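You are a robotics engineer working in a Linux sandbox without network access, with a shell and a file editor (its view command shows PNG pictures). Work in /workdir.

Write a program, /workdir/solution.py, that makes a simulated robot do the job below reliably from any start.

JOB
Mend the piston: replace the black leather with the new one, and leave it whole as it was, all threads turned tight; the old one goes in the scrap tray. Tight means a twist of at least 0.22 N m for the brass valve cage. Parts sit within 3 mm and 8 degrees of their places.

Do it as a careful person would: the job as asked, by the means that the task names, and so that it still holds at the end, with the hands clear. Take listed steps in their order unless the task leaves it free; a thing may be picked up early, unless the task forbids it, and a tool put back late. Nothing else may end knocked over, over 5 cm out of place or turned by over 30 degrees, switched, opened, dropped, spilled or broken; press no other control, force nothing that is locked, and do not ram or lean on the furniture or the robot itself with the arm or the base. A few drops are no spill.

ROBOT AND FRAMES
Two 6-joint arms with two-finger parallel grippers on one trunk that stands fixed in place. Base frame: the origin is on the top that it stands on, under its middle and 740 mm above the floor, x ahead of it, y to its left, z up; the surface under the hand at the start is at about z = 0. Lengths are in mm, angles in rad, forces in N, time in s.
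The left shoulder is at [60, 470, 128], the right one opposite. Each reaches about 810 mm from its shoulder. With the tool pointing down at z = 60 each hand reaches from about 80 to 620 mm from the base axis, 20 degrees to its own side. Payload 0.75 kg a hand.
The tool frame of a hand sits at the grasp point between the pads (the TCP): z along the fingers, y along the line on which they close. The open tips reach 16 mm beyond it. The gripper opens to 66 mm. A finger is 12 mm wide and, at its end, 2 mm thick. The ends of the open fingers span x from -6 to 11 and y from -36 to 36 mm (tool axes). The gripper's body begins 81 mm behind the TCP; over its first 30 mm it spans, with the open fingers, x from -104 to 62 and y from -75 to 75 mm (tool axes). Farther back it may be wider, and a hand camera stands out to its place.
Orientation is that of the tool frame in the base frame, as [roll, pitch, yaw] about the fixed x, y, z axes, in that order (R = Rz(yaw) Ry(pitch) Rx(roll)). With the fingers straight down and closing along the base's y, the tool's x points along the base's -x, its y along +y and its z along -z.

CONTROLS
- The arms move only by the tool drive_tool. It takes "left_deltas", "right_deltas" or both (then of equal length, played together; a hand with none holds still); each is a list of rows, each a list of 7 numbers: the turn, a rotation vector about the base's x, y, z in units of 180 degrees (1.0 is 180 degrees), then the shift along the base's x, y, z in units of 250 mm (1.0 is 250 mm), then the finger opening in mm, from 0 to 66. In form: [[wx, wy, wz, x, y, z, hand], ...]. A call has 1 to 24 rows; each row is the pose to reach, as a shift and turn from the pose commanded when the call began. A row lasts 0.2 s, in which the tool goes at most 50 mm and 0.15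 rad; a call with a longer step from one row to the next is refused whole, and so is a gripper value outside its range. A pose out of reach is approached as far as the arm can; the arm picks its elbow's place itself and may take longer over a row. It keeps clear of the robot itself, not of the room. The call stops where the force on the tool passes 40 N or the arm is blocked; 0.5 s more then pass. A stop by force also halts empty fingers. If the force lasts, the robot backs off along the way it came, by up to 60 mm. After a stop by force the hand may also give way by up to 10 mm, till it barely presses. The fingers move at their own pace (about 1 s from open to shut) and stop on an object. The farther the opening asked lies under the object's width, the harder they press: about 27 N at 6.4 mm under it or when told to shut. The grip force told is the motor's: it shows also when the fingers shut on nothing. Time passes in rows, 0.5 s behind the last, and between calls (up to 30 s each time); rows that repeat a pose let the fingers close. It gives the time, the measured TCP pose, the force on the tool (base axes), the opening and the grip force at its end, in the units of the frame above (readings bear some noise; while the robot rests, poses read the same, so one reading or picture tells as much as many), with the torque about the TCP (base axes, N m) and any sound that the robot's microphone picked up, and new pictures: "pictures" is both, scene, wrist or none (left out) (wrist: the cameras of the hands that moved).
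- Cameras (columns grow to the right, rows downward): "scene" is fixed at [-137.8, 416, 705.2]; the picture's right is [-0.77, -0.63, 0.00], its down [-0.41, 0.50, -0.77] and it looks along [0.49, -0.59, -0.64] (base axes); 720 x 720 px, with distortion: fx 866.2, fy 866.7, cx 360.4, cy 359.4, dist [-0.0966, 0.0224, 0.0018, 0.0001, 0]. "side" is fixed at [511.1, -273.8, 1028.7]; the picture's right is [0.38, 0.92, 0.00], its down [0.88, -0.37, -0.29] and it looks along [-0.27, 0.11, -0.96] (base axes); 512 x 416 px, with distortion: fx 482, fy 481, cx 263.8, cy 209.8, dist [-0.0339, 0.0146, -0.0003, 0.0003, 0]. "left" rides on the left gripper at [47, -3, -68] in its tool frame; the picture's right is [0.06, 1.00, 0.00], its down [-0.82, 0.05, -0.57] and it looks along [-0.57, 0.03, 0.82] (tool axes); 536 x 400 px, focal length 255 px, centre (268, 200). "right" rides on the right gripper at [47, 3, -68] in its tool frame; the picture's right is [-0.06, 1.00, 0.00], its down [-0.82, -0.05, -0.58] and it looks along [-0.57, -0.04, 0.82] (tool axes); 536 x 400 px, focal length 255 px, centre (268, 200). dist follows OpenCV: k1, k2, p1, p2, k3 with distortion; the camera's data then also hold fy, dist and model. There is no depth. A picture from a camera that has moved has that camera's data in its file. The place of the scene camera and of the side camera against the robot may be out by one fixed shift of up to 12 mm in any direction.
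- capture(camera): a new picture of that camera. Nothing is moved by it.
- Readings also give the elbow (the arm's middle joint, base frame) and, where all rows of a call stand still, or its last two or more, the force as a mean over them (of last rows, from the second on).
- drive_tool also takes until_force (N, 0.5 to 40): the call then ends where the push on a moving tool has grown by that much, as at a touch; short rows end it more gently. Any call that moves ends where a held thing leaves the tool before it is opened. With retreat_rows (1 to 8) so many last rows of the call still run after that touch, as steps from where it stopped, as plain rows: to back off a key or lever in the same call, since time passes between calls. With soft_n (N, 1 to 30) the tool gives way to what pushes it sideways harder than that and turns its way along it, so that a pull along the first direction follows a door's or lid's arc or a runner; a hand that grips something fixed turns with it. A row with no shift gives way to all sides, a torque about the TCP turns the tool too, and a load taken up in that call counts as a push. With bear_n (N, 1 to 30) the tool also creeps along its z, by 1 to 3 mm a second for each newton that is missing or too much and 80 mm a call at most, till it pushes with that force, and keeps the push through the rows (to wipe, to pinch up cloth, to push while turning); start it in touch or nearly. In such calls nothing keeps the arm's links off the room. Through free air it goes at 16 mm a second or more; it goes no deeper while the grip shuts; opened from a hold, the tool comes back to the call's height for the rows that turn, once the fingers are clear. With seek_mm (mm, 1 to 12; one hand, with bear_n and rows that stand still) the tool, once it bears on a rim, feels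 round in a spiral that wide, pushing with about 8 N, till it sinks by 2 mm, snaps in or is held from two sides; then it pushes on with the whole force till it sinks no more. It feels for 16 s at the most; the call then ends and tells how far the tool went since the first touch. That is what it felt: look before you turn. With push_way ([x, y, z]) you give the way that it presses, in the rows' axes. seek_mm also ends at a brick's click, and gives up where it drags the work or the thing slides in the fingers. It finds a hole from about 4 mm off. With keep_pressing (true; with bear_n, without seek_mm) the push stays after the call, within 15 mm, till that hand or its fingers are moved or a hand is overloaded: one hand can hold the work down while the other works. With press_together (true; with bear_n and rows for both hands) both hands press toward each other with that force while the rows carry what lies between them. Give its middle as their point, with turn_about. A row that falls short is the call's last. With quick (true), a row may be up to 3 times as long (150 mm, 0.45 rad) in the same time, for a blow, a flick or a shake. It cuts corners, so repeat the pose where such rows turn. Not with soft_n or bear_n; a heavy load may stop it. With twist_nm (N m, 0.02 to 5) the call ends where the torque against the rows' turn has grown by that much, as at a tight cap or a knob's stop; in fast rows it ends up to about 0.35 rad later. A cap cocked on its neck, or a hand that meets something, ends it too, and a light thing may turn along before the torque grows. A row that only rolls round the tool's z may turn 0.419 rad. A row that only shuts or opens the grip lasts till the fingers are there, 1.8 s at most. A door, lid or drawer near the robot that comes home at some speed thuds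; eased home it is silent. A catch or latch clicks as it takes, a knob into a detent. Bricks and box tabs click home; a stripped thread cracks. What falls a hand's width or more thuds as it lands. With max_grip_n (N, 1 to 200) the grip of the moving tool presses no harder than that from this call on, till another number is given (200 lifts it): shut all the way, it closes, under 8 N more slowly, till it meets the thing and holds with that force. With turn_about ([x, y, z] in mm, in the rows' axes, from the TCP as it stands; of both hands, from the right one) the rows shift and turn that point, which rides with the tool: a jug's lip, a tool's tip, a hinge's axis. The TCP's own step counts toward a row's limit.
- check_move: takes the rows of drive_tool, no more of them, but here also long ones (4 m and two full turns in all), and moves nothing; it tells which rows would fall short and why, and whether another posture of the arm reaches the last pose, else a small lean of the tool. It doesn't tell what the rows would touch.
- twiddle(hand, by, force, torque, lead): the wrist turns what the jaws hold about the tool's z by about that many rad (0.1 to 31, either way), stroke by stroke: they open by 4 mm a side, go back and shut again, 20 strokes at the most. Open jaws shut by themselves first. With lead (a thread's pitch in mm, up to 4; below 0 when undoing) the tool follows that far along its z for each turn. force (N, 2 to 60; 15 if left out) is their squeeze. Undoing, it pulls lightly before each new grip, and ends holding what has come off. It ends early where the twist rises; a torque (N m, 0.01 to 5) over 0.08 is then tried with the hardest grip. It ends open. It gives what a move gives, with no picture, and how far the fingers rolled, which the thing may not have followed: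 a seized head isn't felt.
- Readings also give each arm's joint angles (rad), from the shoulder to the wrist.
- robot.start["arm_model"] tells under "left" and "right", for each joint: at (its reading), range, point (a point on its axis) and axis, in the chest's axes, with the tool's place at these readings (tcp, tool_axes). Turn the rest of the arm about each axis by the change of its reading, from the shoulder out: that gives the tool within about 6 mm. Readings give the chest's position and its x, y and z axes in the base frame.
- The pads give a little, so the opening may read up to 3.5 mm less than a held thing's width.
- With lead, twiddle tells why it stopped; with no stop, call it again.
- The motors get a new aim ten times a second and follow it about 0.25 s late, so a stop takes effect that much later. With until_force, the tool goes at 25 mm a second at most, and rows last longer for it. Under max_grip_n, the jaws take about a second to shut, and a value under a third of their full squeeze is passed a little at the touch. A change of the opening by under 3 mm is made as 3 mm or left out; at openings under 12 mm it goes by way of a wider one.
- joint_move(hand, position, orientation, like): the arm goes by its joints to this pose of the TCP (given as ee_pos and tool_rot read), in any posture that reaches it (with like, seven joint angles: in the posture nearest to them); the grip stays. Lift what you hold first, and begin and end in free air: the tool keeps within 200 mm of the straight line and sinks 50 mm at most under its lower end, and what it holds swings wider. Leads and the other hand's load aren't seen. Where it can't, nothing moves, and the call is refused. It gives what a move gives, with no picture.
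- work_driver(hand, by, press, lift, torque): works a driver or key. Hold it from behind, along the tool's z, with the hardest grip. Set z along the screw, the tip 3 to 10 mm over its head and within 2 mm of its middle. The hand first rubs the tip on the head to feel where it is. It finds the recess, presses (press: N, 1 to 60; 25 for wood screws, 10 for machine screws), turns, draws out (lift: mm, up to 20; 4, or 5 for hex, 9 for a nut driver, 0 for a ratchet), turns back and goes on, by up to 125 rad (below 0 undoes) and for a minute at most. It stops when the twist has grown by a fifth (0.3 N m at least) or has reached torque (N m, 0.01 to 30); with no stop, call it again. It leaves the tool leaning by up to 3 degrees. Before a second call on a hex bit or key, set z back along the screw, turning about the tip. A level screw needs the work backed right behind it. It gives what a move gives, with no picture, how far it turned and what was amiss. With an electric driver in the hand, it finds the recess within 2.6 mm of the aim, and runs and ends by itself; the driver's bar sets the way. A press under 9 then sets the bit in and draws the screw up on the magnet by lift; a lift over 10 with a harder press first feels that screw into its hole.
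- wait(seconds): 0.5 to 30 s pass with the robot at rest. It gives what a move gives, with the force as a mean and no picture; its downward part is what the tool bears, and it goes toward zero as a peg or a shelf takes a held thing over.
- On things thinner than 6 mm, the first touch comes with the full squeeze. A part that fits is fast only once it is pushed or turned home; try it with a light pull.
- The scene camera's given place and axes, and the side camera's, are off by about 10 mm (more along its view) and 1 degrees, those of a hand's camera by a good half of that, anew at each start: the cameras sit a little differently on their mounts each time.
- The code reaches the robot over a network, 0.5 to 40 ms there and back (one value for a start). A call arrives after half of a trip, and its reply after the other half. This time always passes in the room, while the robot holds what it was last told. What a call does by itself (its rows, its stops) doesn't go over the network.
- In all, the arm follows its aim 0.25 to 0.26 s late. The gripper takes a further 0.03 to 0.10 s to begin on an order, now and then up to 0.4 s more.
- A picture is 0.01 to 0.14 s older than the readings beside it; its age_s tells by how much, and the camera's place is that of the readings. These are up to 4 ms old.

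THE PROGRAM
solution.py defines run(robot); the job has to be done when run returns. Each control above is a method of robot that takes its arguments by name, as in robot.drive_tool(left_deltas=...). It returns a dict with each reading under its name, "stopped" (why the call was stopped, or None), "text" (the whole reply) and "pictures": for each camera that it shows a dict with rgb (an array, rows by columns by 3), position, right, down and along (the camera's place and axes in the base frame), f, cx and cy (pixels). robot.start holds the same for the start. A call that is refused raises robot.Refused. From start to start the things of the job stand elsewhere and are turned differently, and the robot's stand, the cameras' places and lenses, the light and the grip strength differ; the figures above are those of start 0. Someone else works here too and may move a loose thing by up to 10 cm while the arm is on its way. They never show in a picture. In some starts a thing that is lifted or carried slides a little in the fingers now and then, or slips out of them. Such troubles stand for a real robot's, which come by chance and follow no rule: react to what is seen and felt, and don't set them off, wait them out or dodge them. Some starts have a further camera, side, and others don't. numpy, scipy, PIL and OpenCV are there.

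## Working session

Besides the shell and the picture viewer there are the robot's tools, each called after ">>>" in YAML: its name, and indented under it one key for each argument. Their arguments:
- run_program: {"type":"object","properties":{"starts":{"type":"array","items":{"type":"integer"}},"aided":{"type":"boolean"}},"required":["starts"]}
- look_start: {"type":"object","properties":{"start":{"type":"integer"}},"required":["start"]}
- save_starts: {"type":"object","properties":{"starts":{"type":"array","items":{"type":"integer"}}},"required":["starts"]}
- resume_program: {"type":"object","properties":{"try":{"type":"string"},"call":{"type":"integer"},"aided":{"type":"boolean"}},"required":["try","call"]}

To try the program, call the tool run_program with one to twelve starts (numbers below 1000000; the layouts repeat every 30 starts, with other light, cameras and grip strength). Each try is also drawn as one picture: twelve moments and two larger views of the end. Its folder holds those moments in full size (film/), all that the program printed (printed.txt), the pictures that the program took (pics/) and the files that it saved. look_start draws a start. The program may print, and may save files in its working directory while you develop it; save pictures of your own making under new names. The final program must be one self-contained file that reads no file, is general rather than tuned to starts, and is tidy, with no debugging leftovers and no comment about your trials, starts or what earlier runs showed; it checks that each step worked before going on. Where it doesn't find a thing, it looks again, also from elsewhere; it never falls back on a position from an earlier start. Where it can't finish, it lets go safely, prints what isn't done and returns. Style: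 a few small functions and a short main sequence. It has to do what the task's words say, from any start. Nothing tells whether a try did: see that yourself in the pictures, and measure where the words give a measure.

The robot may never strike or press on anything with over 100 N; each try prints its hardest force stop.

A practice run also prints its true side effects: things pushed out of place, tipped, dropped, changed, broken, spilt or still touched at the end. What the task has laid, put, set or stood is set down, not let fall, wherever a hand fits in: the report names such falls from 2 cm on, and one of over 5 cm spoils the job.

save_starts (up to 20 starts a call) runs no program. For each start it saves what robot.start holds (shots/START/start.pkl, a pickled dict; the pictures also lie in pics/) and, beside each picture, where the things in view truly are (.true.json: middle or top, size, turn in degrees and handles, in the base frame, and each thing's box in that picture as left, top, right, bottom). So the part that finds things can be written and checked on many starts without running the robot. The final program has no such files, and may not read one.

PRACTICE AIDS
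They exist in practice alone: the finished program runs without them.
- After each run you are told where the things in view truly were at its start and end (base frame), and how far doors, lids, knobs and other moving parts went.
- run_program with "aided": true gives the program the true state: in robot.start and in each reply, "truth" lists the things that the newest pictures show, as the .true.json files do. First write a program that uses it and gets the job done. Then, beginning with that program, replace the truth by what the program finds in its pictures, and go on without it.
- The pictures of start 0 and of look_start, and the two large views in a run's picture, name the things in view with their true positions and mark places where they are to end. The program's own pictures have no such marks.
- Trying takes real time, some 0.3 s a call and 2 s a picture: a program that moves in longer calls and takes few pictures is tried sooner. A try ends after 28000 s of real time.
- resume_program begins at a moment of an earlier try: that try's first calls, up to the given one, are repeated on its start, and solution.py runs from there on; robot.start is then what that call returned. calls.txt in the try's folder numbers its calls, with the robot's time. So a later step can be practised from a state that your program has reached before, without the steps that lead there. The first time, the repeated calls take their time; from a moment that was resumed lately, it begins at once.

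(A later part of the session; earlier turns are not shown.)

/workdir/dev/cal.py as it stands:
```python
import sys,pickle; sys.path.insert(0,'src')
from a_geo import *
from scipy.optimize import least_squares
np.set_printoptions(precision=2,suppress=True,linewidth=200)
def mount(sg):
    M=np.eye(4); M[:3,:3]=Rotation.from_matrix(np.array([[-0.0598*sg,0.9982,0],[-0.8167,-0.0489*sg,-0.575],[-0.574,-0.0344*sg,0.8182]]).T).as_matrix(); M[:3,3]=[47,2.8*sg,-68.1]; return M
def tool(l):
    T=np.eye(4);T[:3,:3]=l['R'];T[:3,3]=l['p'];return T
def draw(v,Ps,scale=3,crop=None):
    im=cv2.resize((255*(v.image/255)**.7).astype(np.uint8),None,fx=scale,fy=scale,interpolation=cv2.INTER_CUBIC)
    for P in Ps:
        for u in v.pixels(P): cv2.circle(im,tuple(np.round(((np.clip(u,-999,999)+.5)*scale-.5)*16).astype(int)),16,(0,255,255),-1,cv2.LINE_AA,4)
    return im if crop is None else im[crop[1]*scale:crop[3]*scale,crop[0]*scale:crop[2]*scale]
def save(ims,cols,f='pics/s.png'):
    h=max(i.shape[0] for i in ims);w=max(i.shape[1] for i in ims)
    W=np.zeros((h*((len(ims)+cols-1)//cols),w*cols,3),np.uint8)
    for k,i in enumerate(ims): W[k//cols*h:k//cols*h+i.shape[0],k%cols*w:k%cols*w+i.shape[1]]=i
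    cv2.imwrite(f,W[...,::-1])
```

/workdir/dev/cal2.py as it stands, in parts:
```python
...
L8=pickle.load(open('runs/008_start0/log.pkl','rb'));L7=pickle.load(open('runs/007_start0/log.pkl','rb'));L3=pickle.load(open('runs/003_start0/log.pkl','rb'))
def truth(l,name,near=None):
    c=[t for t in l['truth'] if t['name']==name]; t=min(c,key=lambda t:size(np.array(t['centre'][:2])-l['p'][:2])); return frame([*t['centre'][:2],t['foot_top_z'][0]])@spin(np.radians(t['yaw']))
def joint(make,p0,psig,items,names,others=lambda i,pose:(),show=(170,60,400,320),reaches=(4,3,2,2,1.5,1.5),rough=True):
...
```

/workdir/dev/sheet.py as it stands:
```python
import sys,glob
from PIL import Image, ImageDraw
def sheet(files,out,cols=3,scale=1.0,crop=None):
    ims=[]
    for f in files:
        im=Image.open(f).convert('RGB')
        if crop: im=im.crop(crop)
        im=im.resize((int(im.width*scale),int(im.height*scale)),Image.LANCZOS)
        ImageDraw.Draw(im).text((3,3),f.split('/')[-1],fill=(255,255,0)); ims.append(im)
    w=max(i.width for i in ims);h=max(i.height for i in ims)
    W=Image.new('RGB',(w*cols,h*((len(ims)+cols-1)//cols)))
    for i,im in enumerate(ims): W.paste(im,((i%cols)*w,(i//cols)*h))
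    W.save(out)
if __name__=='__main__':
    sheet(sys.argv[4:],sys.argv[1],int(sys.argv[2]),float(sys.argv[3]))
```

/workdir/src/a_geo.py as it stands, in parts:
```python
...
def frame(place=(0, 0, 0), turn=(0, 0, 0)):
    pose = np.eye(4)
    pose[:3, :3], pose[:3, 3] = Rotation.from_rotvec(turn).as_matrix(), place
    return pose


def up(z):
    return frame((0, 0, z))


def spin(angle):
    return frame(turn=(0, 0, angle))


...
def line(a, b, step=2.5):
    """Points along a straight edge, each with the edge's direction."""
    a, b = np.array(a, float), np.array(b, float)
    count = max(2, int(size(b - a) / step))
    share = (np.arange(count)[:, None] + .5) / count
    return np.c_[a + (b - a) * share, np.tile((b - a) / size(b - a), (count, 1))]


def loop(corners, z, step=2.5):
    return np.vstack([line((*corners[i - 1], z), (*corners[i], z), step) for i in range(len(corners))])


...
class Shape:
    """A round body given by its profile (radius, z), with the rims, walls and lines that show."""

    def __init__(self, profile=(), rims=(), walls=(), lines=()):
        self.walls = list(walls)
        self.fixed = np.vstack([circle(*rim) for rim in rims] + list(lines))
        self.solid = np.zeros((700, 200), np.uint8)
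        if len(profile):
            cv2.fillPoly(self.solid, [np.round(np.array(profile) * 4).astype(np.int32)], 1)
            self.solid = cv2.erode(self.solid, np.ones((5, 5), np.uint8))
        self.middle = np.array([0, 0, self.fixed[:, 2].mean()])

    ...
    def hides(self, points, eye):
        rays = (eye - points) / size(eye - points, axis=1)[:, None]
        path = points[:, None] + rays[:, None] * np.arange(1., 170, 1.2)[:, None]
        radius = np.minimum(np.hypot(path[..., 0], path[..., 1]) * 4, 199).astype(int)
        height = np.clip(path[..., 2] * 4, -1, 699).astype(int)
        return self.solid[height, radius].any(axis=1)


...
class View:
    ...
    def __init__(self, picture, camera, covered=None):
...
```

View /workdir/pics/s.png

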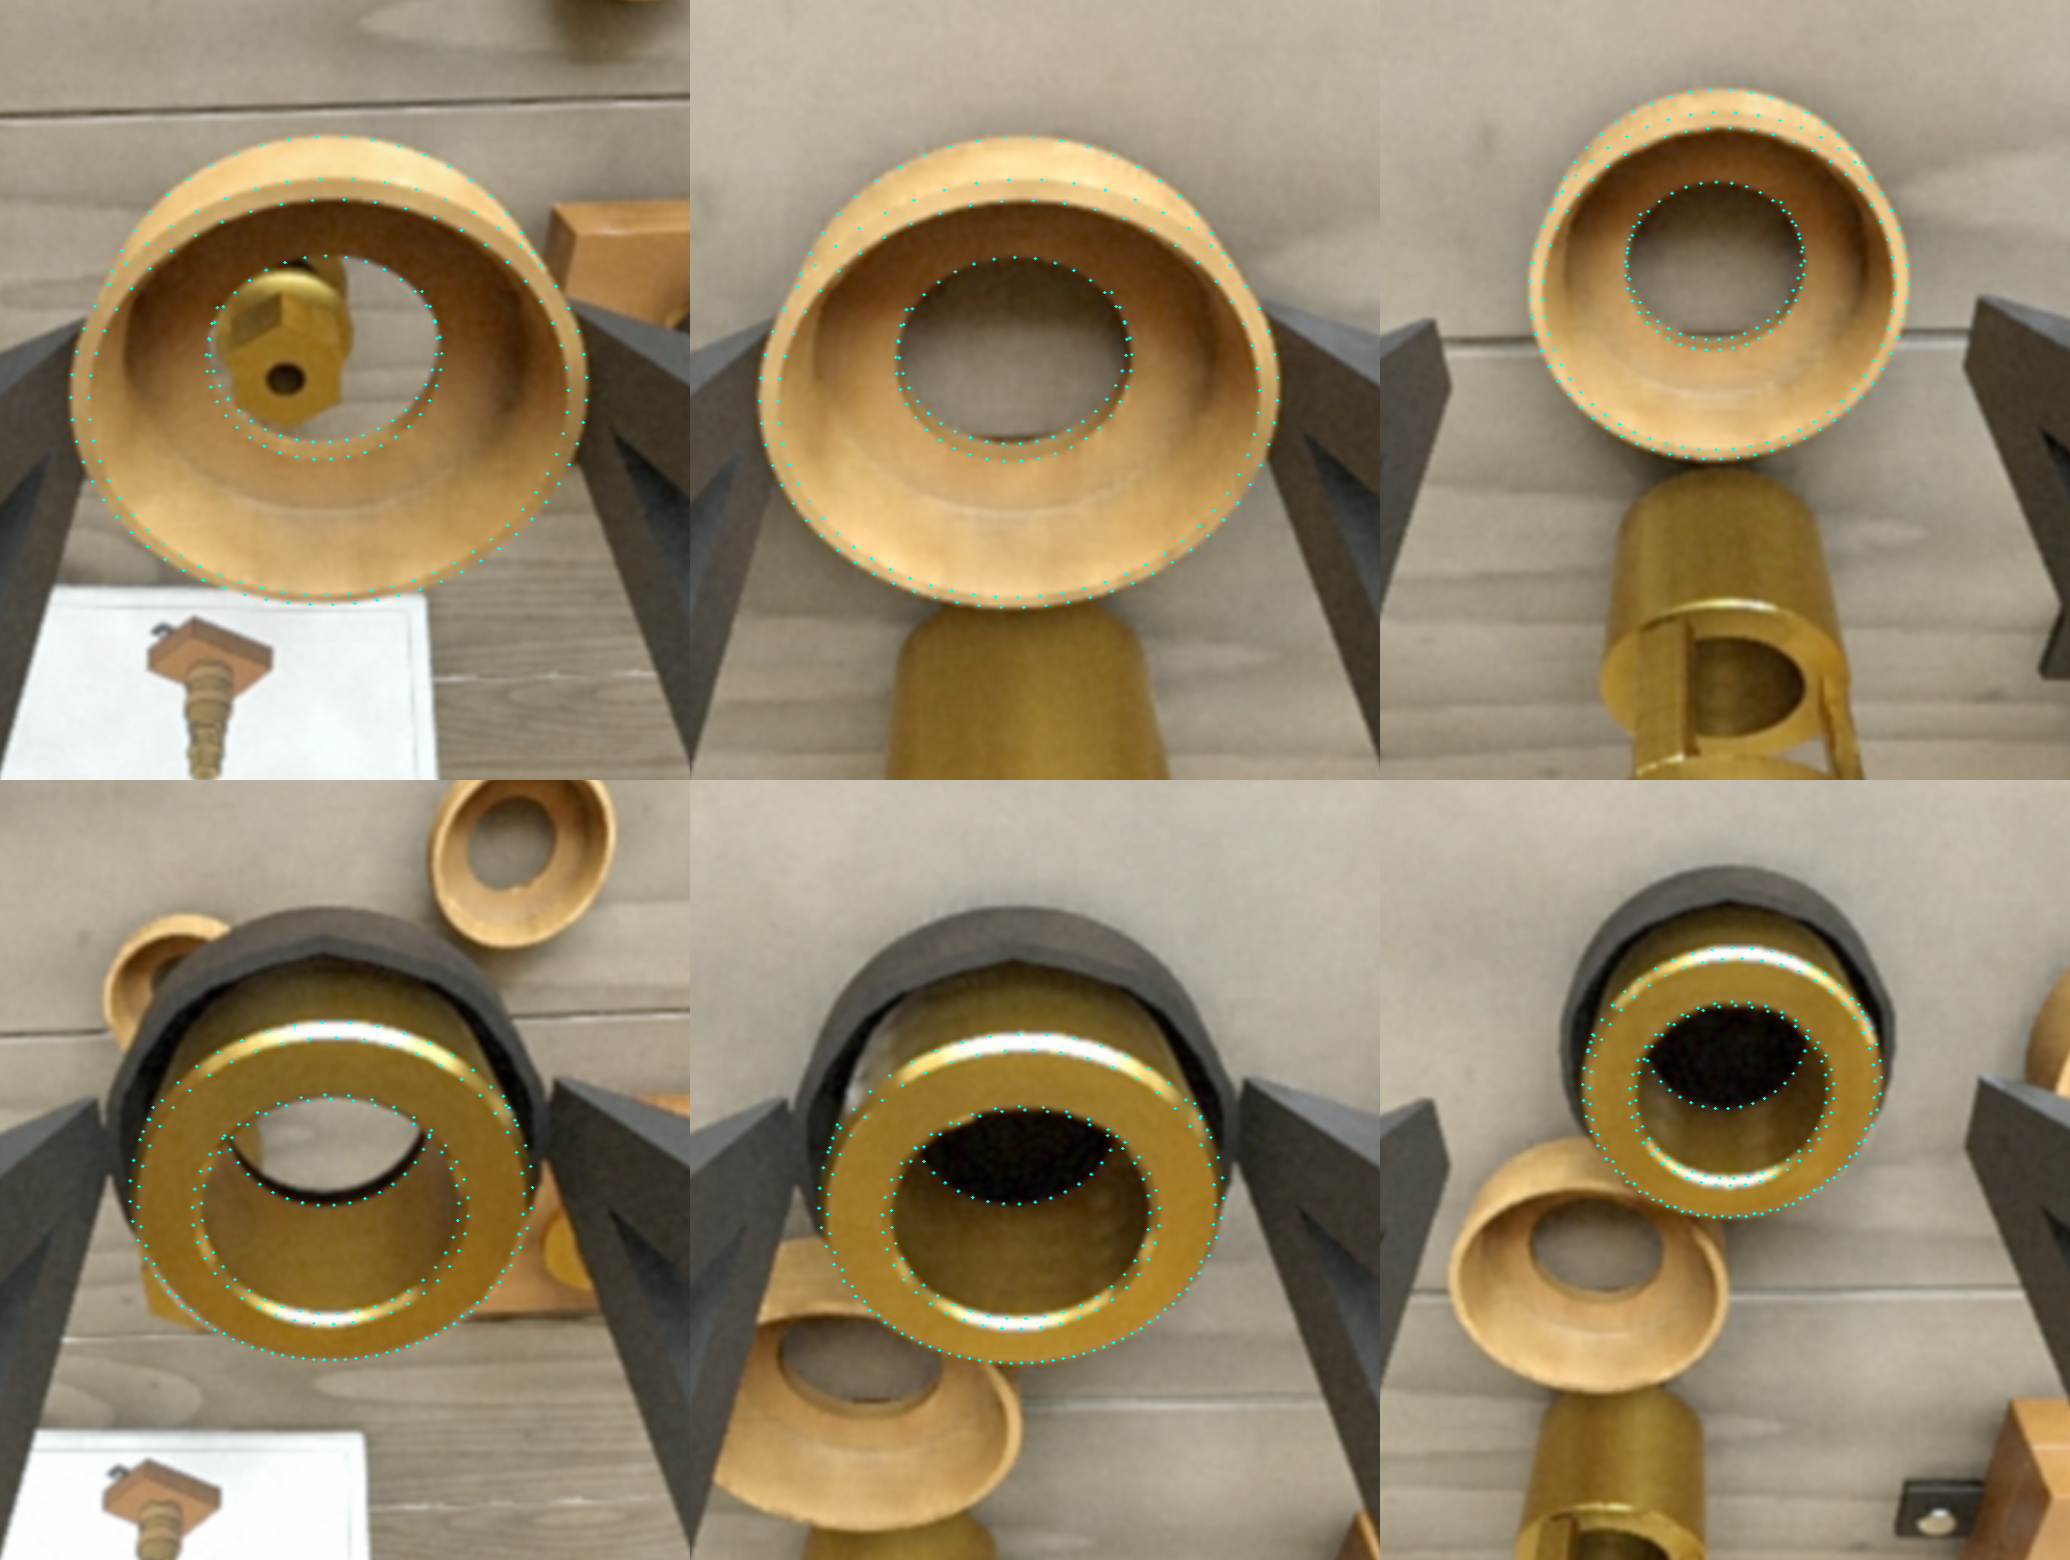

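```bash
cd /workdir; cat > dev/cal3.py <<'E'
exec(open('dev/cal2.py').read().split("if __name__")[0])
def rect(a,b): return [(a,b),(-a,b),(-a,-b),(a,-b)]
def stem(p):
    a,b,h,rf,rs,zs,rr,z0,z1,rd,z2,rp,zp,rt=p
    return Shape([(0,33),(rf,33),(rf,38),(rs,38),(rs,zs),(rr,z0),(rr,z1),(rd,z1),(rd,z2),(rp,z2),(rp,zp),(rt,127.5),(0,127.5)],
      [(rf,38),(rr,z0),(rr,z1),(rd,z2),(rp,zp),(rt,127.5),(rs,zs)],[(rs,40,zs),(rp,z2,zp)],[loop(rect(a,b),h,4.1)])
def T0(l): return truth(l,'piston body')@spin(np.pi/2)@up(-16)
ims=joint(stem,[44.8,59.8,30,26,14,104.5,12,106,109,12.5,111,5,126,4],[1,1,1,1,1,1,1,1,1,1,1,1,1,1],[(L8[i],T0(L8[i])) for i in(20,21,24,30,31,32)],'a b h rf rs zs rr z0 z1 rd z2 rp zp rt',show=(130,30,430,400))
save(ims,3,'pics/a.png')
def cage(p):
    af,rh,zd,rd,zs,rs,zd0=p
    hx=[(af/np.sqrt(3)*np.cos(k*np.pi/3),af/np.sqrt(3)*np.sin(k*np.pi/3)) for k in range(6)]
    return Shape([(14.5,0),(22.5,0),(22.5,zs),(14.5,zs),(14.5,zd0),(rd,zd0),(rd,zd),(16.5,zd),(16.5,89),(0,89),(0,60),(14,60)],[(rh,89),(rd,zd),(rd,zd0),(rs,zs),(22.5,0.5)],[(22.5,1,zs)],[loop(hx,89,2.9),loop(hx,zd,2.9)]+[line((*c,zd+1),(*c,88),3.3) for c in hx])
def TC(l): return truth(l,'brass valve cage')@spin(np.pi/2)
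ims=joint(cage,[31.2,5.7,69,22.5,36,22.5,65],[1,1,2,1,3,1,2],[(L,TC(L)) for L in(L7[5],L7[6],L7[7],L7[8],L8[30],L8[9])],'af rh zd rd zs rs zd0',show=(0,30,400,400),reaches=(6,5,4,3,2,2,1.5))
save(ims,3,'pics/b.png')
E
python3 dev/cal3.py
```

```text
a=45.38(0.05) b=60.17(0.06) h=28.25(0.08) rf=25.79(0.04) rs=13.89(0.03) zs=104.30(0.06) rr=12.29(0.04) z0=106.09(0.06) z1=109.10(0.06) rd=12.83(0.04) z2=111.37(0.06) rp=5.15(0.04) zp=125.56(0.06) rt=4.16(0.04) res 0.41
    [ 1.19 -0.26  1.12] [-0.83  0.34]
    [ 1.16 -0.14  1.2 ] [-0.89  0.33]
    [-1.61  3.24 -3.93] [-0.88  0.8 ]
    [-2.77 -2.97  1.57] [0.76 0.36]
    [-1.45 -1.72  1.33] [-0.55  0.35]
    [-0.65  0.98  3.73] [-0.62 -1.4 ]
af=31.44(0.08) rh=5.84(0.02) zd=68.85(0.08) rd=21.56(0.04) zs=37.36(0.09) rs=22.34(0.04) zd0=65.05(0.09) res 0.22
    [ 1.99 -2.43  1.1 ] [-0.8   1.31]
    [ 1.39 -1.39  0.38] [-0.29  0.54]
    [ 2.1  -1.74  0.28] [-0.22  0.35]
    [-2.19 -2.75 -0.63] [-0.37 -0.3 ]
    [-2.8  -2.32  0.56] [-0.02 -0.14]
    [ 3.27 -1.28 -1.55] [-1.35  0.41]
```

View /workdir/pics/a.png

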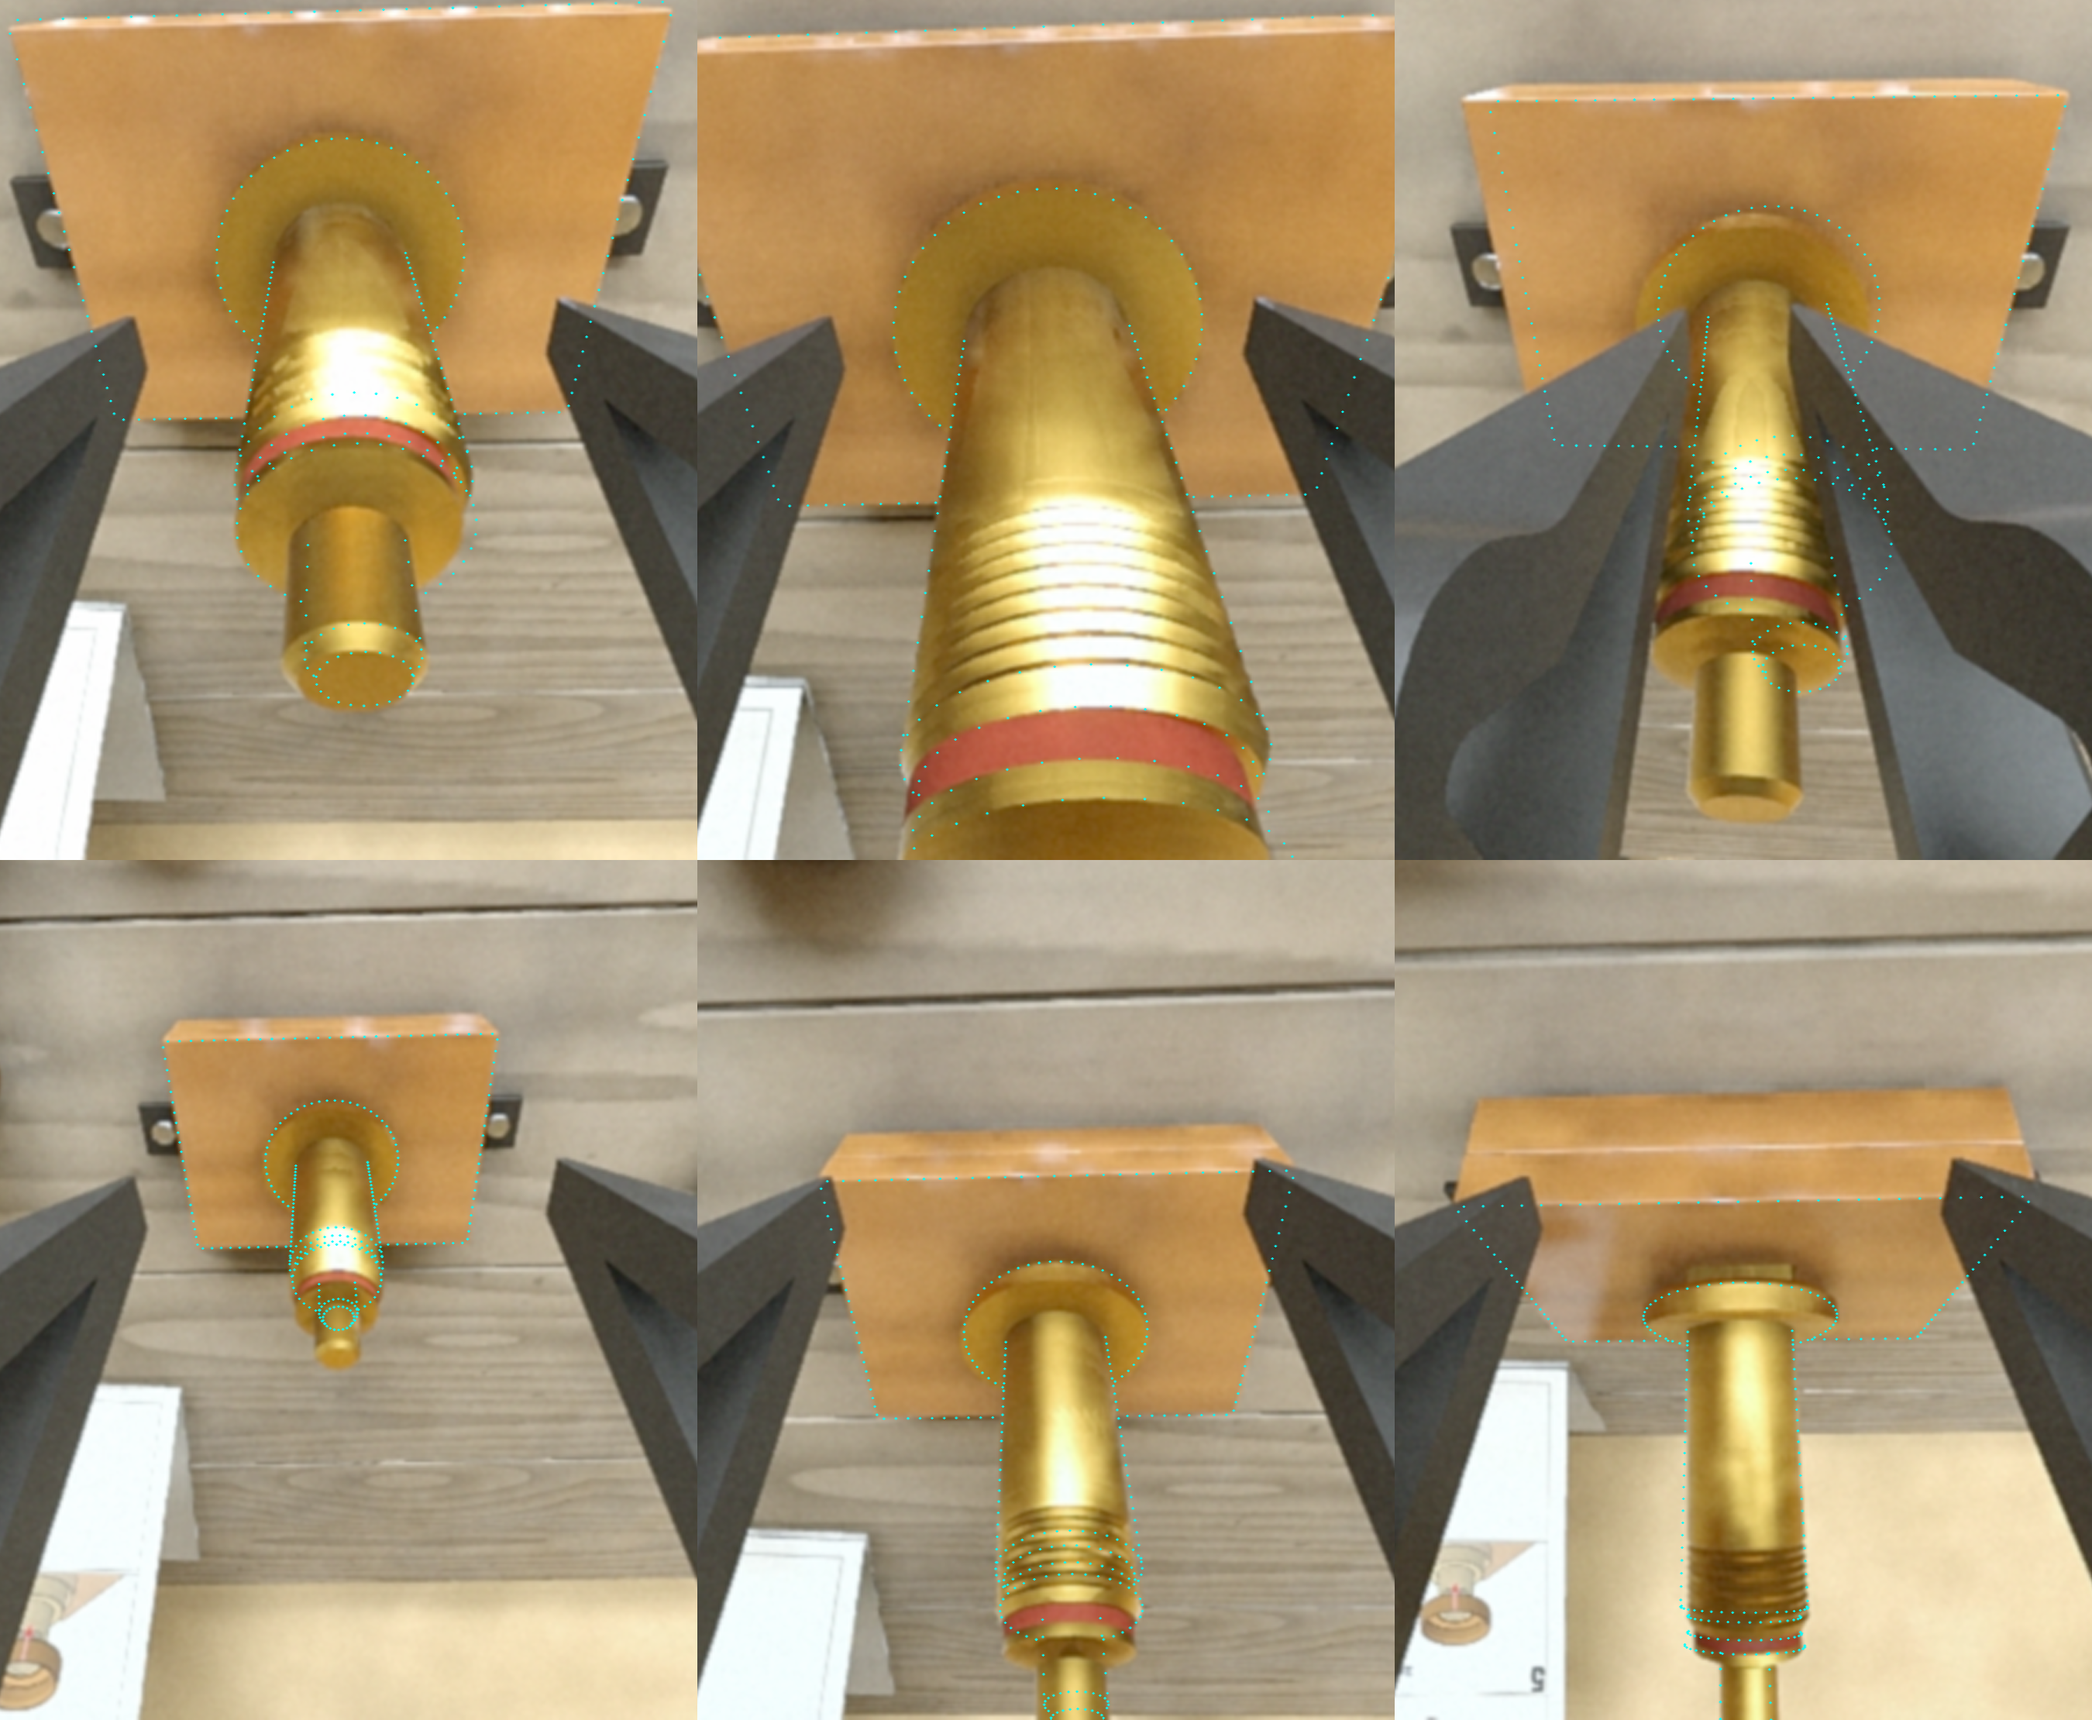

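View /workdir/pics/b.png

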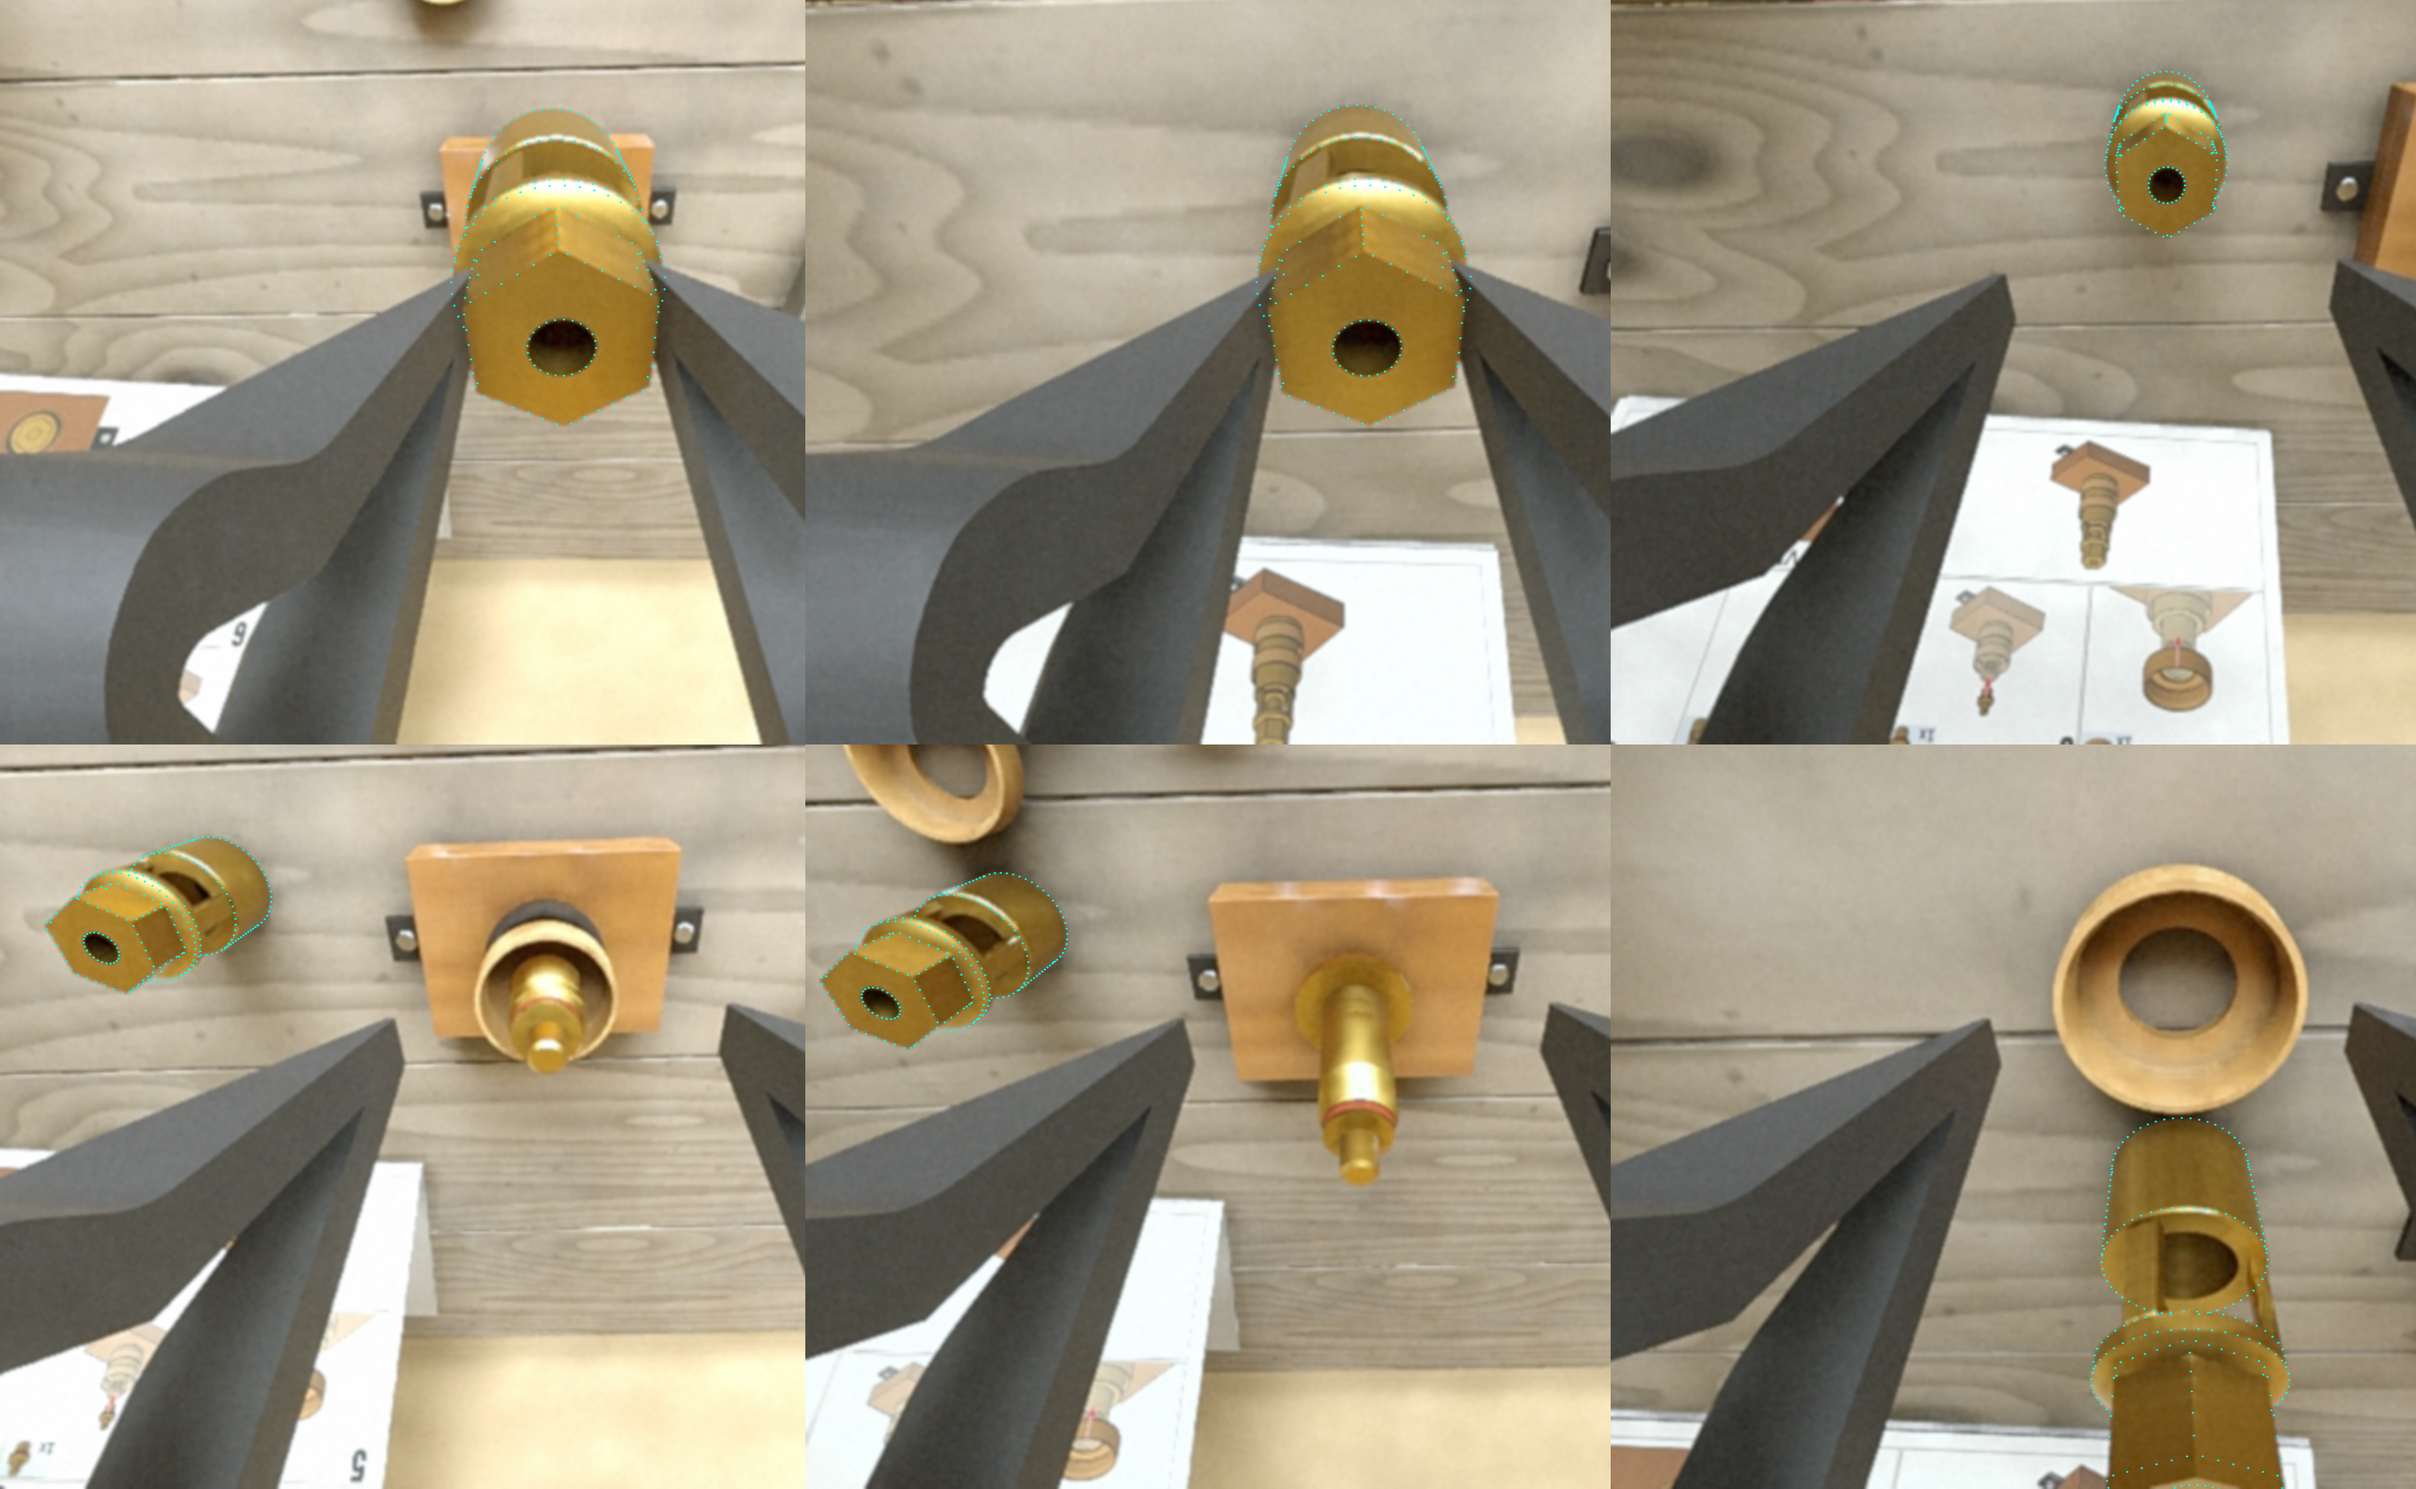

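```bash
cd /workdir; python3 - <<'E'
import re
s=open('src/a_geo.py').read()
s=s.replace('''    def __init__(self, profile=(), rims=(), walls=(), lines=()):
        self.walls = list(walls)''','''    def __init__(self, profile=(), rims=(), walls=(), lines=(), radius=np.hypot):
        self.walls, self.radius = list(walls), radius''')
s=s.replace("np.zeros((700, 200), np.uint8)","np.zeros((600, 300), np.uint8)")
s=s.replace("np.minimum(np.hypot(path[..., 0], path[..., 1]) * 4, 199)","np.minimum(self.radius(path[..., 0], path[..., 1]) * 4, 299)").replace("-1, 699)","-1, 599)")
open('src/a_geo.py','w').write(s)
E
cat > dev/cal4.py <<'E'
exec(open('dev/cal2.py').read().split("if __name__")[0])
def rect(a,b): return [(a,b),(-a,b),(-a,-b),(a,-b)]
for i in (0,10,20,21,30,31,32): print([(t['name'],t['centre'],t['tilt']) for t in L8[i]['truth'] if t['name'] in('piston body','brass poppet')])
def blk(p):
    a,b,h,a0,b0=p
    return Shape([(0,0),(60,0),(60,h),(0,h)],lines=[loop(rect(a,b),h,4.1),loop(rect(a0,b0),0,4.1)],radius=lambda x,y:np.maximum(abs(x)*4/3,abs(y)))
def stem(p):
    rf,rs,zs,rr,z0,z1,rd,z2,rp,zp,rt,zt=p
    return Shape([(0,33),(rf,33),(rf,38),(rs,38),(rs,zs),(rr,z0),(rr,z1),(rd,z1),(rd,z2),(rp,z2),(rp,zp),(rt,zt),(0,zt)],
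      [(rf,38),(rr,z0),(rr,z1),(rd,z2),(rp,zp),(rt,zt),(rp,z2)],[(rs,40,zs),(rp,z2,zp)])
def T0(l): return truth(l,'piston body')@spin(np.pi/2)@up(-16)
p=[26,14,104.5,12,106,109,12.5,111,5.5,126,4.3,127.5]
ims=joint(stem,p,[.1,.1,.01,1,.1,1,1,1,1,1,1,1],[(L8[i],T0(L8[i])) for i in(20,21,30,31,32,0)],'rf rs zs rr z0 z1 rd z2 rp zp rt zt',show=(180,30,380,400))
save(ims,6,'pics/a.png')
ims=joint(blk,[45,60,30,45,60],[1,.01,1,1,1],[(L,T0(L)) for L in(L8[20],L8[30],L8[31],L8[32],L7[8],L7[10],L7[7],L3[1],L3[2])],'a b h a0 b0',lambda i,T:[(stem(p),T)])
E
python3 dev/cal4.py
```

```text
[('piston body', [294.0, -120.0, 61.0], 0), ('brass poppet', [294.0, -121.0, 109.0], 0)]
[('piston body', [295.0, -120.0, 61.0], 0), ('brass poppet', [294.0, -121.0, 109.0], 0)]
[('piston body', [294.0, -120.0, 61.0], 0), ('brass poppet', [294.0, -121.0, 109.0], 0)]
[('piston body', [294.0, -120.0, 61.0], 0), ('brass poppet', [294.0, -121.0, 109.0], 0)]
[('piston body', [300.0, -120.0, 63.0], 8), ('brass poppet', [308.0, -120.0, 111.0], 8)]
[('piston body', [300.0, -120.0, 63.0], 8), ('brass poppet', [308.0, -120.0, 111.0], 8)]
[('piston body', [300.0, -120.0, 63.0], 8), ('brass poppet', [308.0, -120.0, 111.0], 8)]
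rf=25.96(0.06) rs=13.57(0.04) zs=104.50(0.01) rr=11.53(0.06) z0=106.10(0.12) z1=109.02(0.13) rd=12.38(0.05) z2=111.36(0.13) rp=6.04(0.03) zp=125.91(0.17) rt=4.68(0.03) zt=127.50(0.18) res 0.49
    [-0.56  0.66  1.94] [-0.57 -0.41]
    [0.92 0.55 2.21] [-1.95 -0.33]
    [ 3.26 -4.67 -4.3 ] [-3.34  1.32]
    [ 0.87 -2.38  2.99] [0.16 0.47]
    [-1.26  0.92  3.73] [-0.21 -0.99]
    [-0.01 -0.36  4.27] [-1.19 -0.04]
a=44.76(0.07) b=60.00(0.01) h=28.63(0.18) a0=45.23(0.07) b0=60.22(0.30) res 0.15
    [ 1.77 -0.21  0.84] [-0.05  0.3 ]
    [-2.79 -2.89  2.03] [-0.31  0.25]
    [-2.77 -1.79  1.95] [-0.35 -0.01]
    [-2.35  0.73  4.1 ] [-0.71 -1.03]
    [ 3.65 -2.9   0.97] [-0.25  0.25]
    [ 2.98 -2.69  1.25] [-0.29  0.39]
    [ 6.86 -4.55  6.91] [-0.4 -1. ]
    [ 2.16 -1.75  1.49] [-1.88 -2.14]
    [ 1.78 -2.14  0.91] [0.36 0.25]
```

View /workdir/pics/a.png

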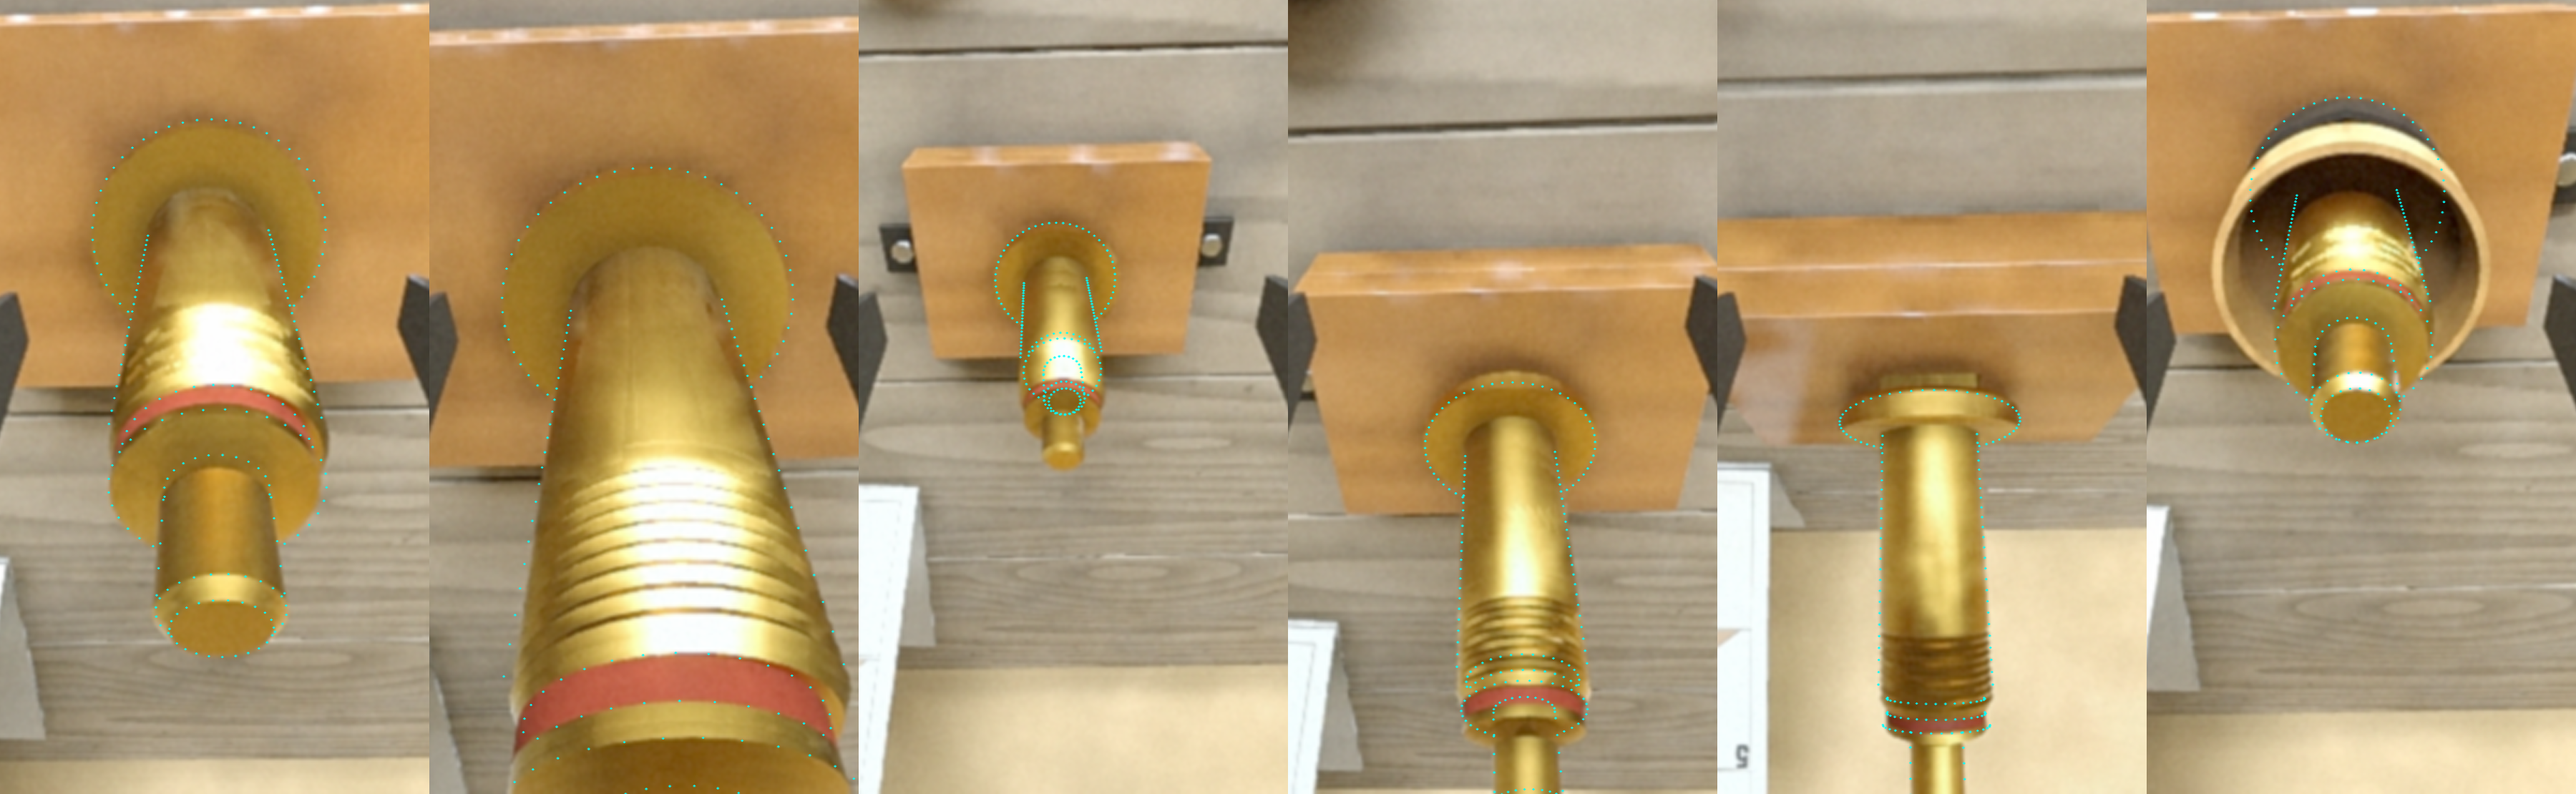

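```bash
cd /workdir; cat > dev/cal4.py <<'E'
exec(open('dev/cal2.py').read().split("if __name__")[0])
def T0(l): return truth(l,'piston body')@spin(np.pi/2)@up(-16)
def pop(p):
    rr,z0,z1,z2,rp,zp,rt,zt=p;rd=12.5
    return Shape([(0,104),(14,104),(rr,z0),(rr,z1),(rd,z1),(rd,z2),(rp,z2),(rp,zp),(rt,zt),(0,zt)],[(rr,z0),(rd,z1),(rd,z2),(rp,zp),(rt,zt),(rp,z2)],[(rp,z2,zp)])
its=[(L,T0(L)@frame([1,-.5,1])) for L in(L8[20],L8[0],L8[1],L8[10],L8[14],L7[9],L7[10],L7[11])]
ims=joint(pop,[12,106,109,111.5,5.5,126,4.3,127.5],[1,.1,1,1,1,1,1,1],its,'rr z0 z1 z2 rp zp rt zt',show=(220,100,340,400))
save(ims,8,'pics/a.png')
def stem(p):
    rs,zs=p
    return Shape([(0,33),(26,33),(26,38),(rs,38),(rs,zs),(12.5,106),(12.5,111.5),(0,111.5)],[(26,38),(rs,38),(rs,zs)],[(rs,40,zs)])
joint(stem,[14,104.5],[1,1],[(L,T0(L)) for L in(L8[20],L8[21])],'rs zs')
def black(p):
    ro,zo,rb,zb=p
    return Shape([(14.7,0),(rb-1,0),(rb,zb),(ro,zo),(ro-2,zo),(23,4),(14.7,4)],[(ro,zo),(rb,zb)])
def both(p):
    s=black(p); r=Shape([(14.6,4),(22.5,4),(22.5,29),(21.5,30),(15.4,30),(14.6,29)],[(22.5,29),(21.5,30),(14.6,29),(15.4,30)])
    s.fixed=np.vstack([s.fixed,r.fixed]); s.solid|=r.solid; return s
save(joint(both,[27.5,17,27,4],[1,1,1,2],[(L8[i],truth(L8[i],'black leather')) for i in(16,17,18,19)],'ro zo rb zb'),4,'pics/b.png')
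E
python3 dev/cal4.py; python3 dev/sheet.py pics/s.png 1 0.6 pics/a.png pics/b.png
```

```text
rr=12.39(0.05) z0=106.00(0.13) z1=109.16(0.16) z2=110.88(0.16) rp=6.19(0.01) zp=126.10(0.16) rt=4.80(0.02) zt=127.74(0.16) res 0.48
    [-4.18 -1.58  0.49] [0.81 0.82]
    [-10.13  -0.02   3.79] [2.69 0.06]
    [ 1.32  0.04 -0.57] [-1.05  0.18]
    [-1.58 -0.45  0.88] [-0.53  0.33]
    [-1.28  1.15  1.11] [-0.37 -1.18]
    [ -6.26  -0.54 -15.68] [2.04 0.42]
    [ 1.34 -2.94 -0.19] [-0.6   0.48]
    [ 1.75 -2.5  -0.51] [-0.61  0.71]
rs=14.08(0.04) zs=104.24(0.17) res 0.24
    [ 0.33 -0.2   0.67] [0.04 0.3 ]
    [ 1.12 -0.28  0.73] [-0.4   0.43]
ro=27.62(0.03) zo=17.53(0.10) rb=28.10(0.05) zb=3.30(0.23) res 0.31
    [ 1.02 -0.44  1.76] [-1.06  1.72]
    [2.8  0.11 4.39] [-3.36 -2.06]
    [0.92 0.48 0.97] [-0.09  1.26]
    [ 1.6  -0.38  1.81] [-0.43  1.18]
```

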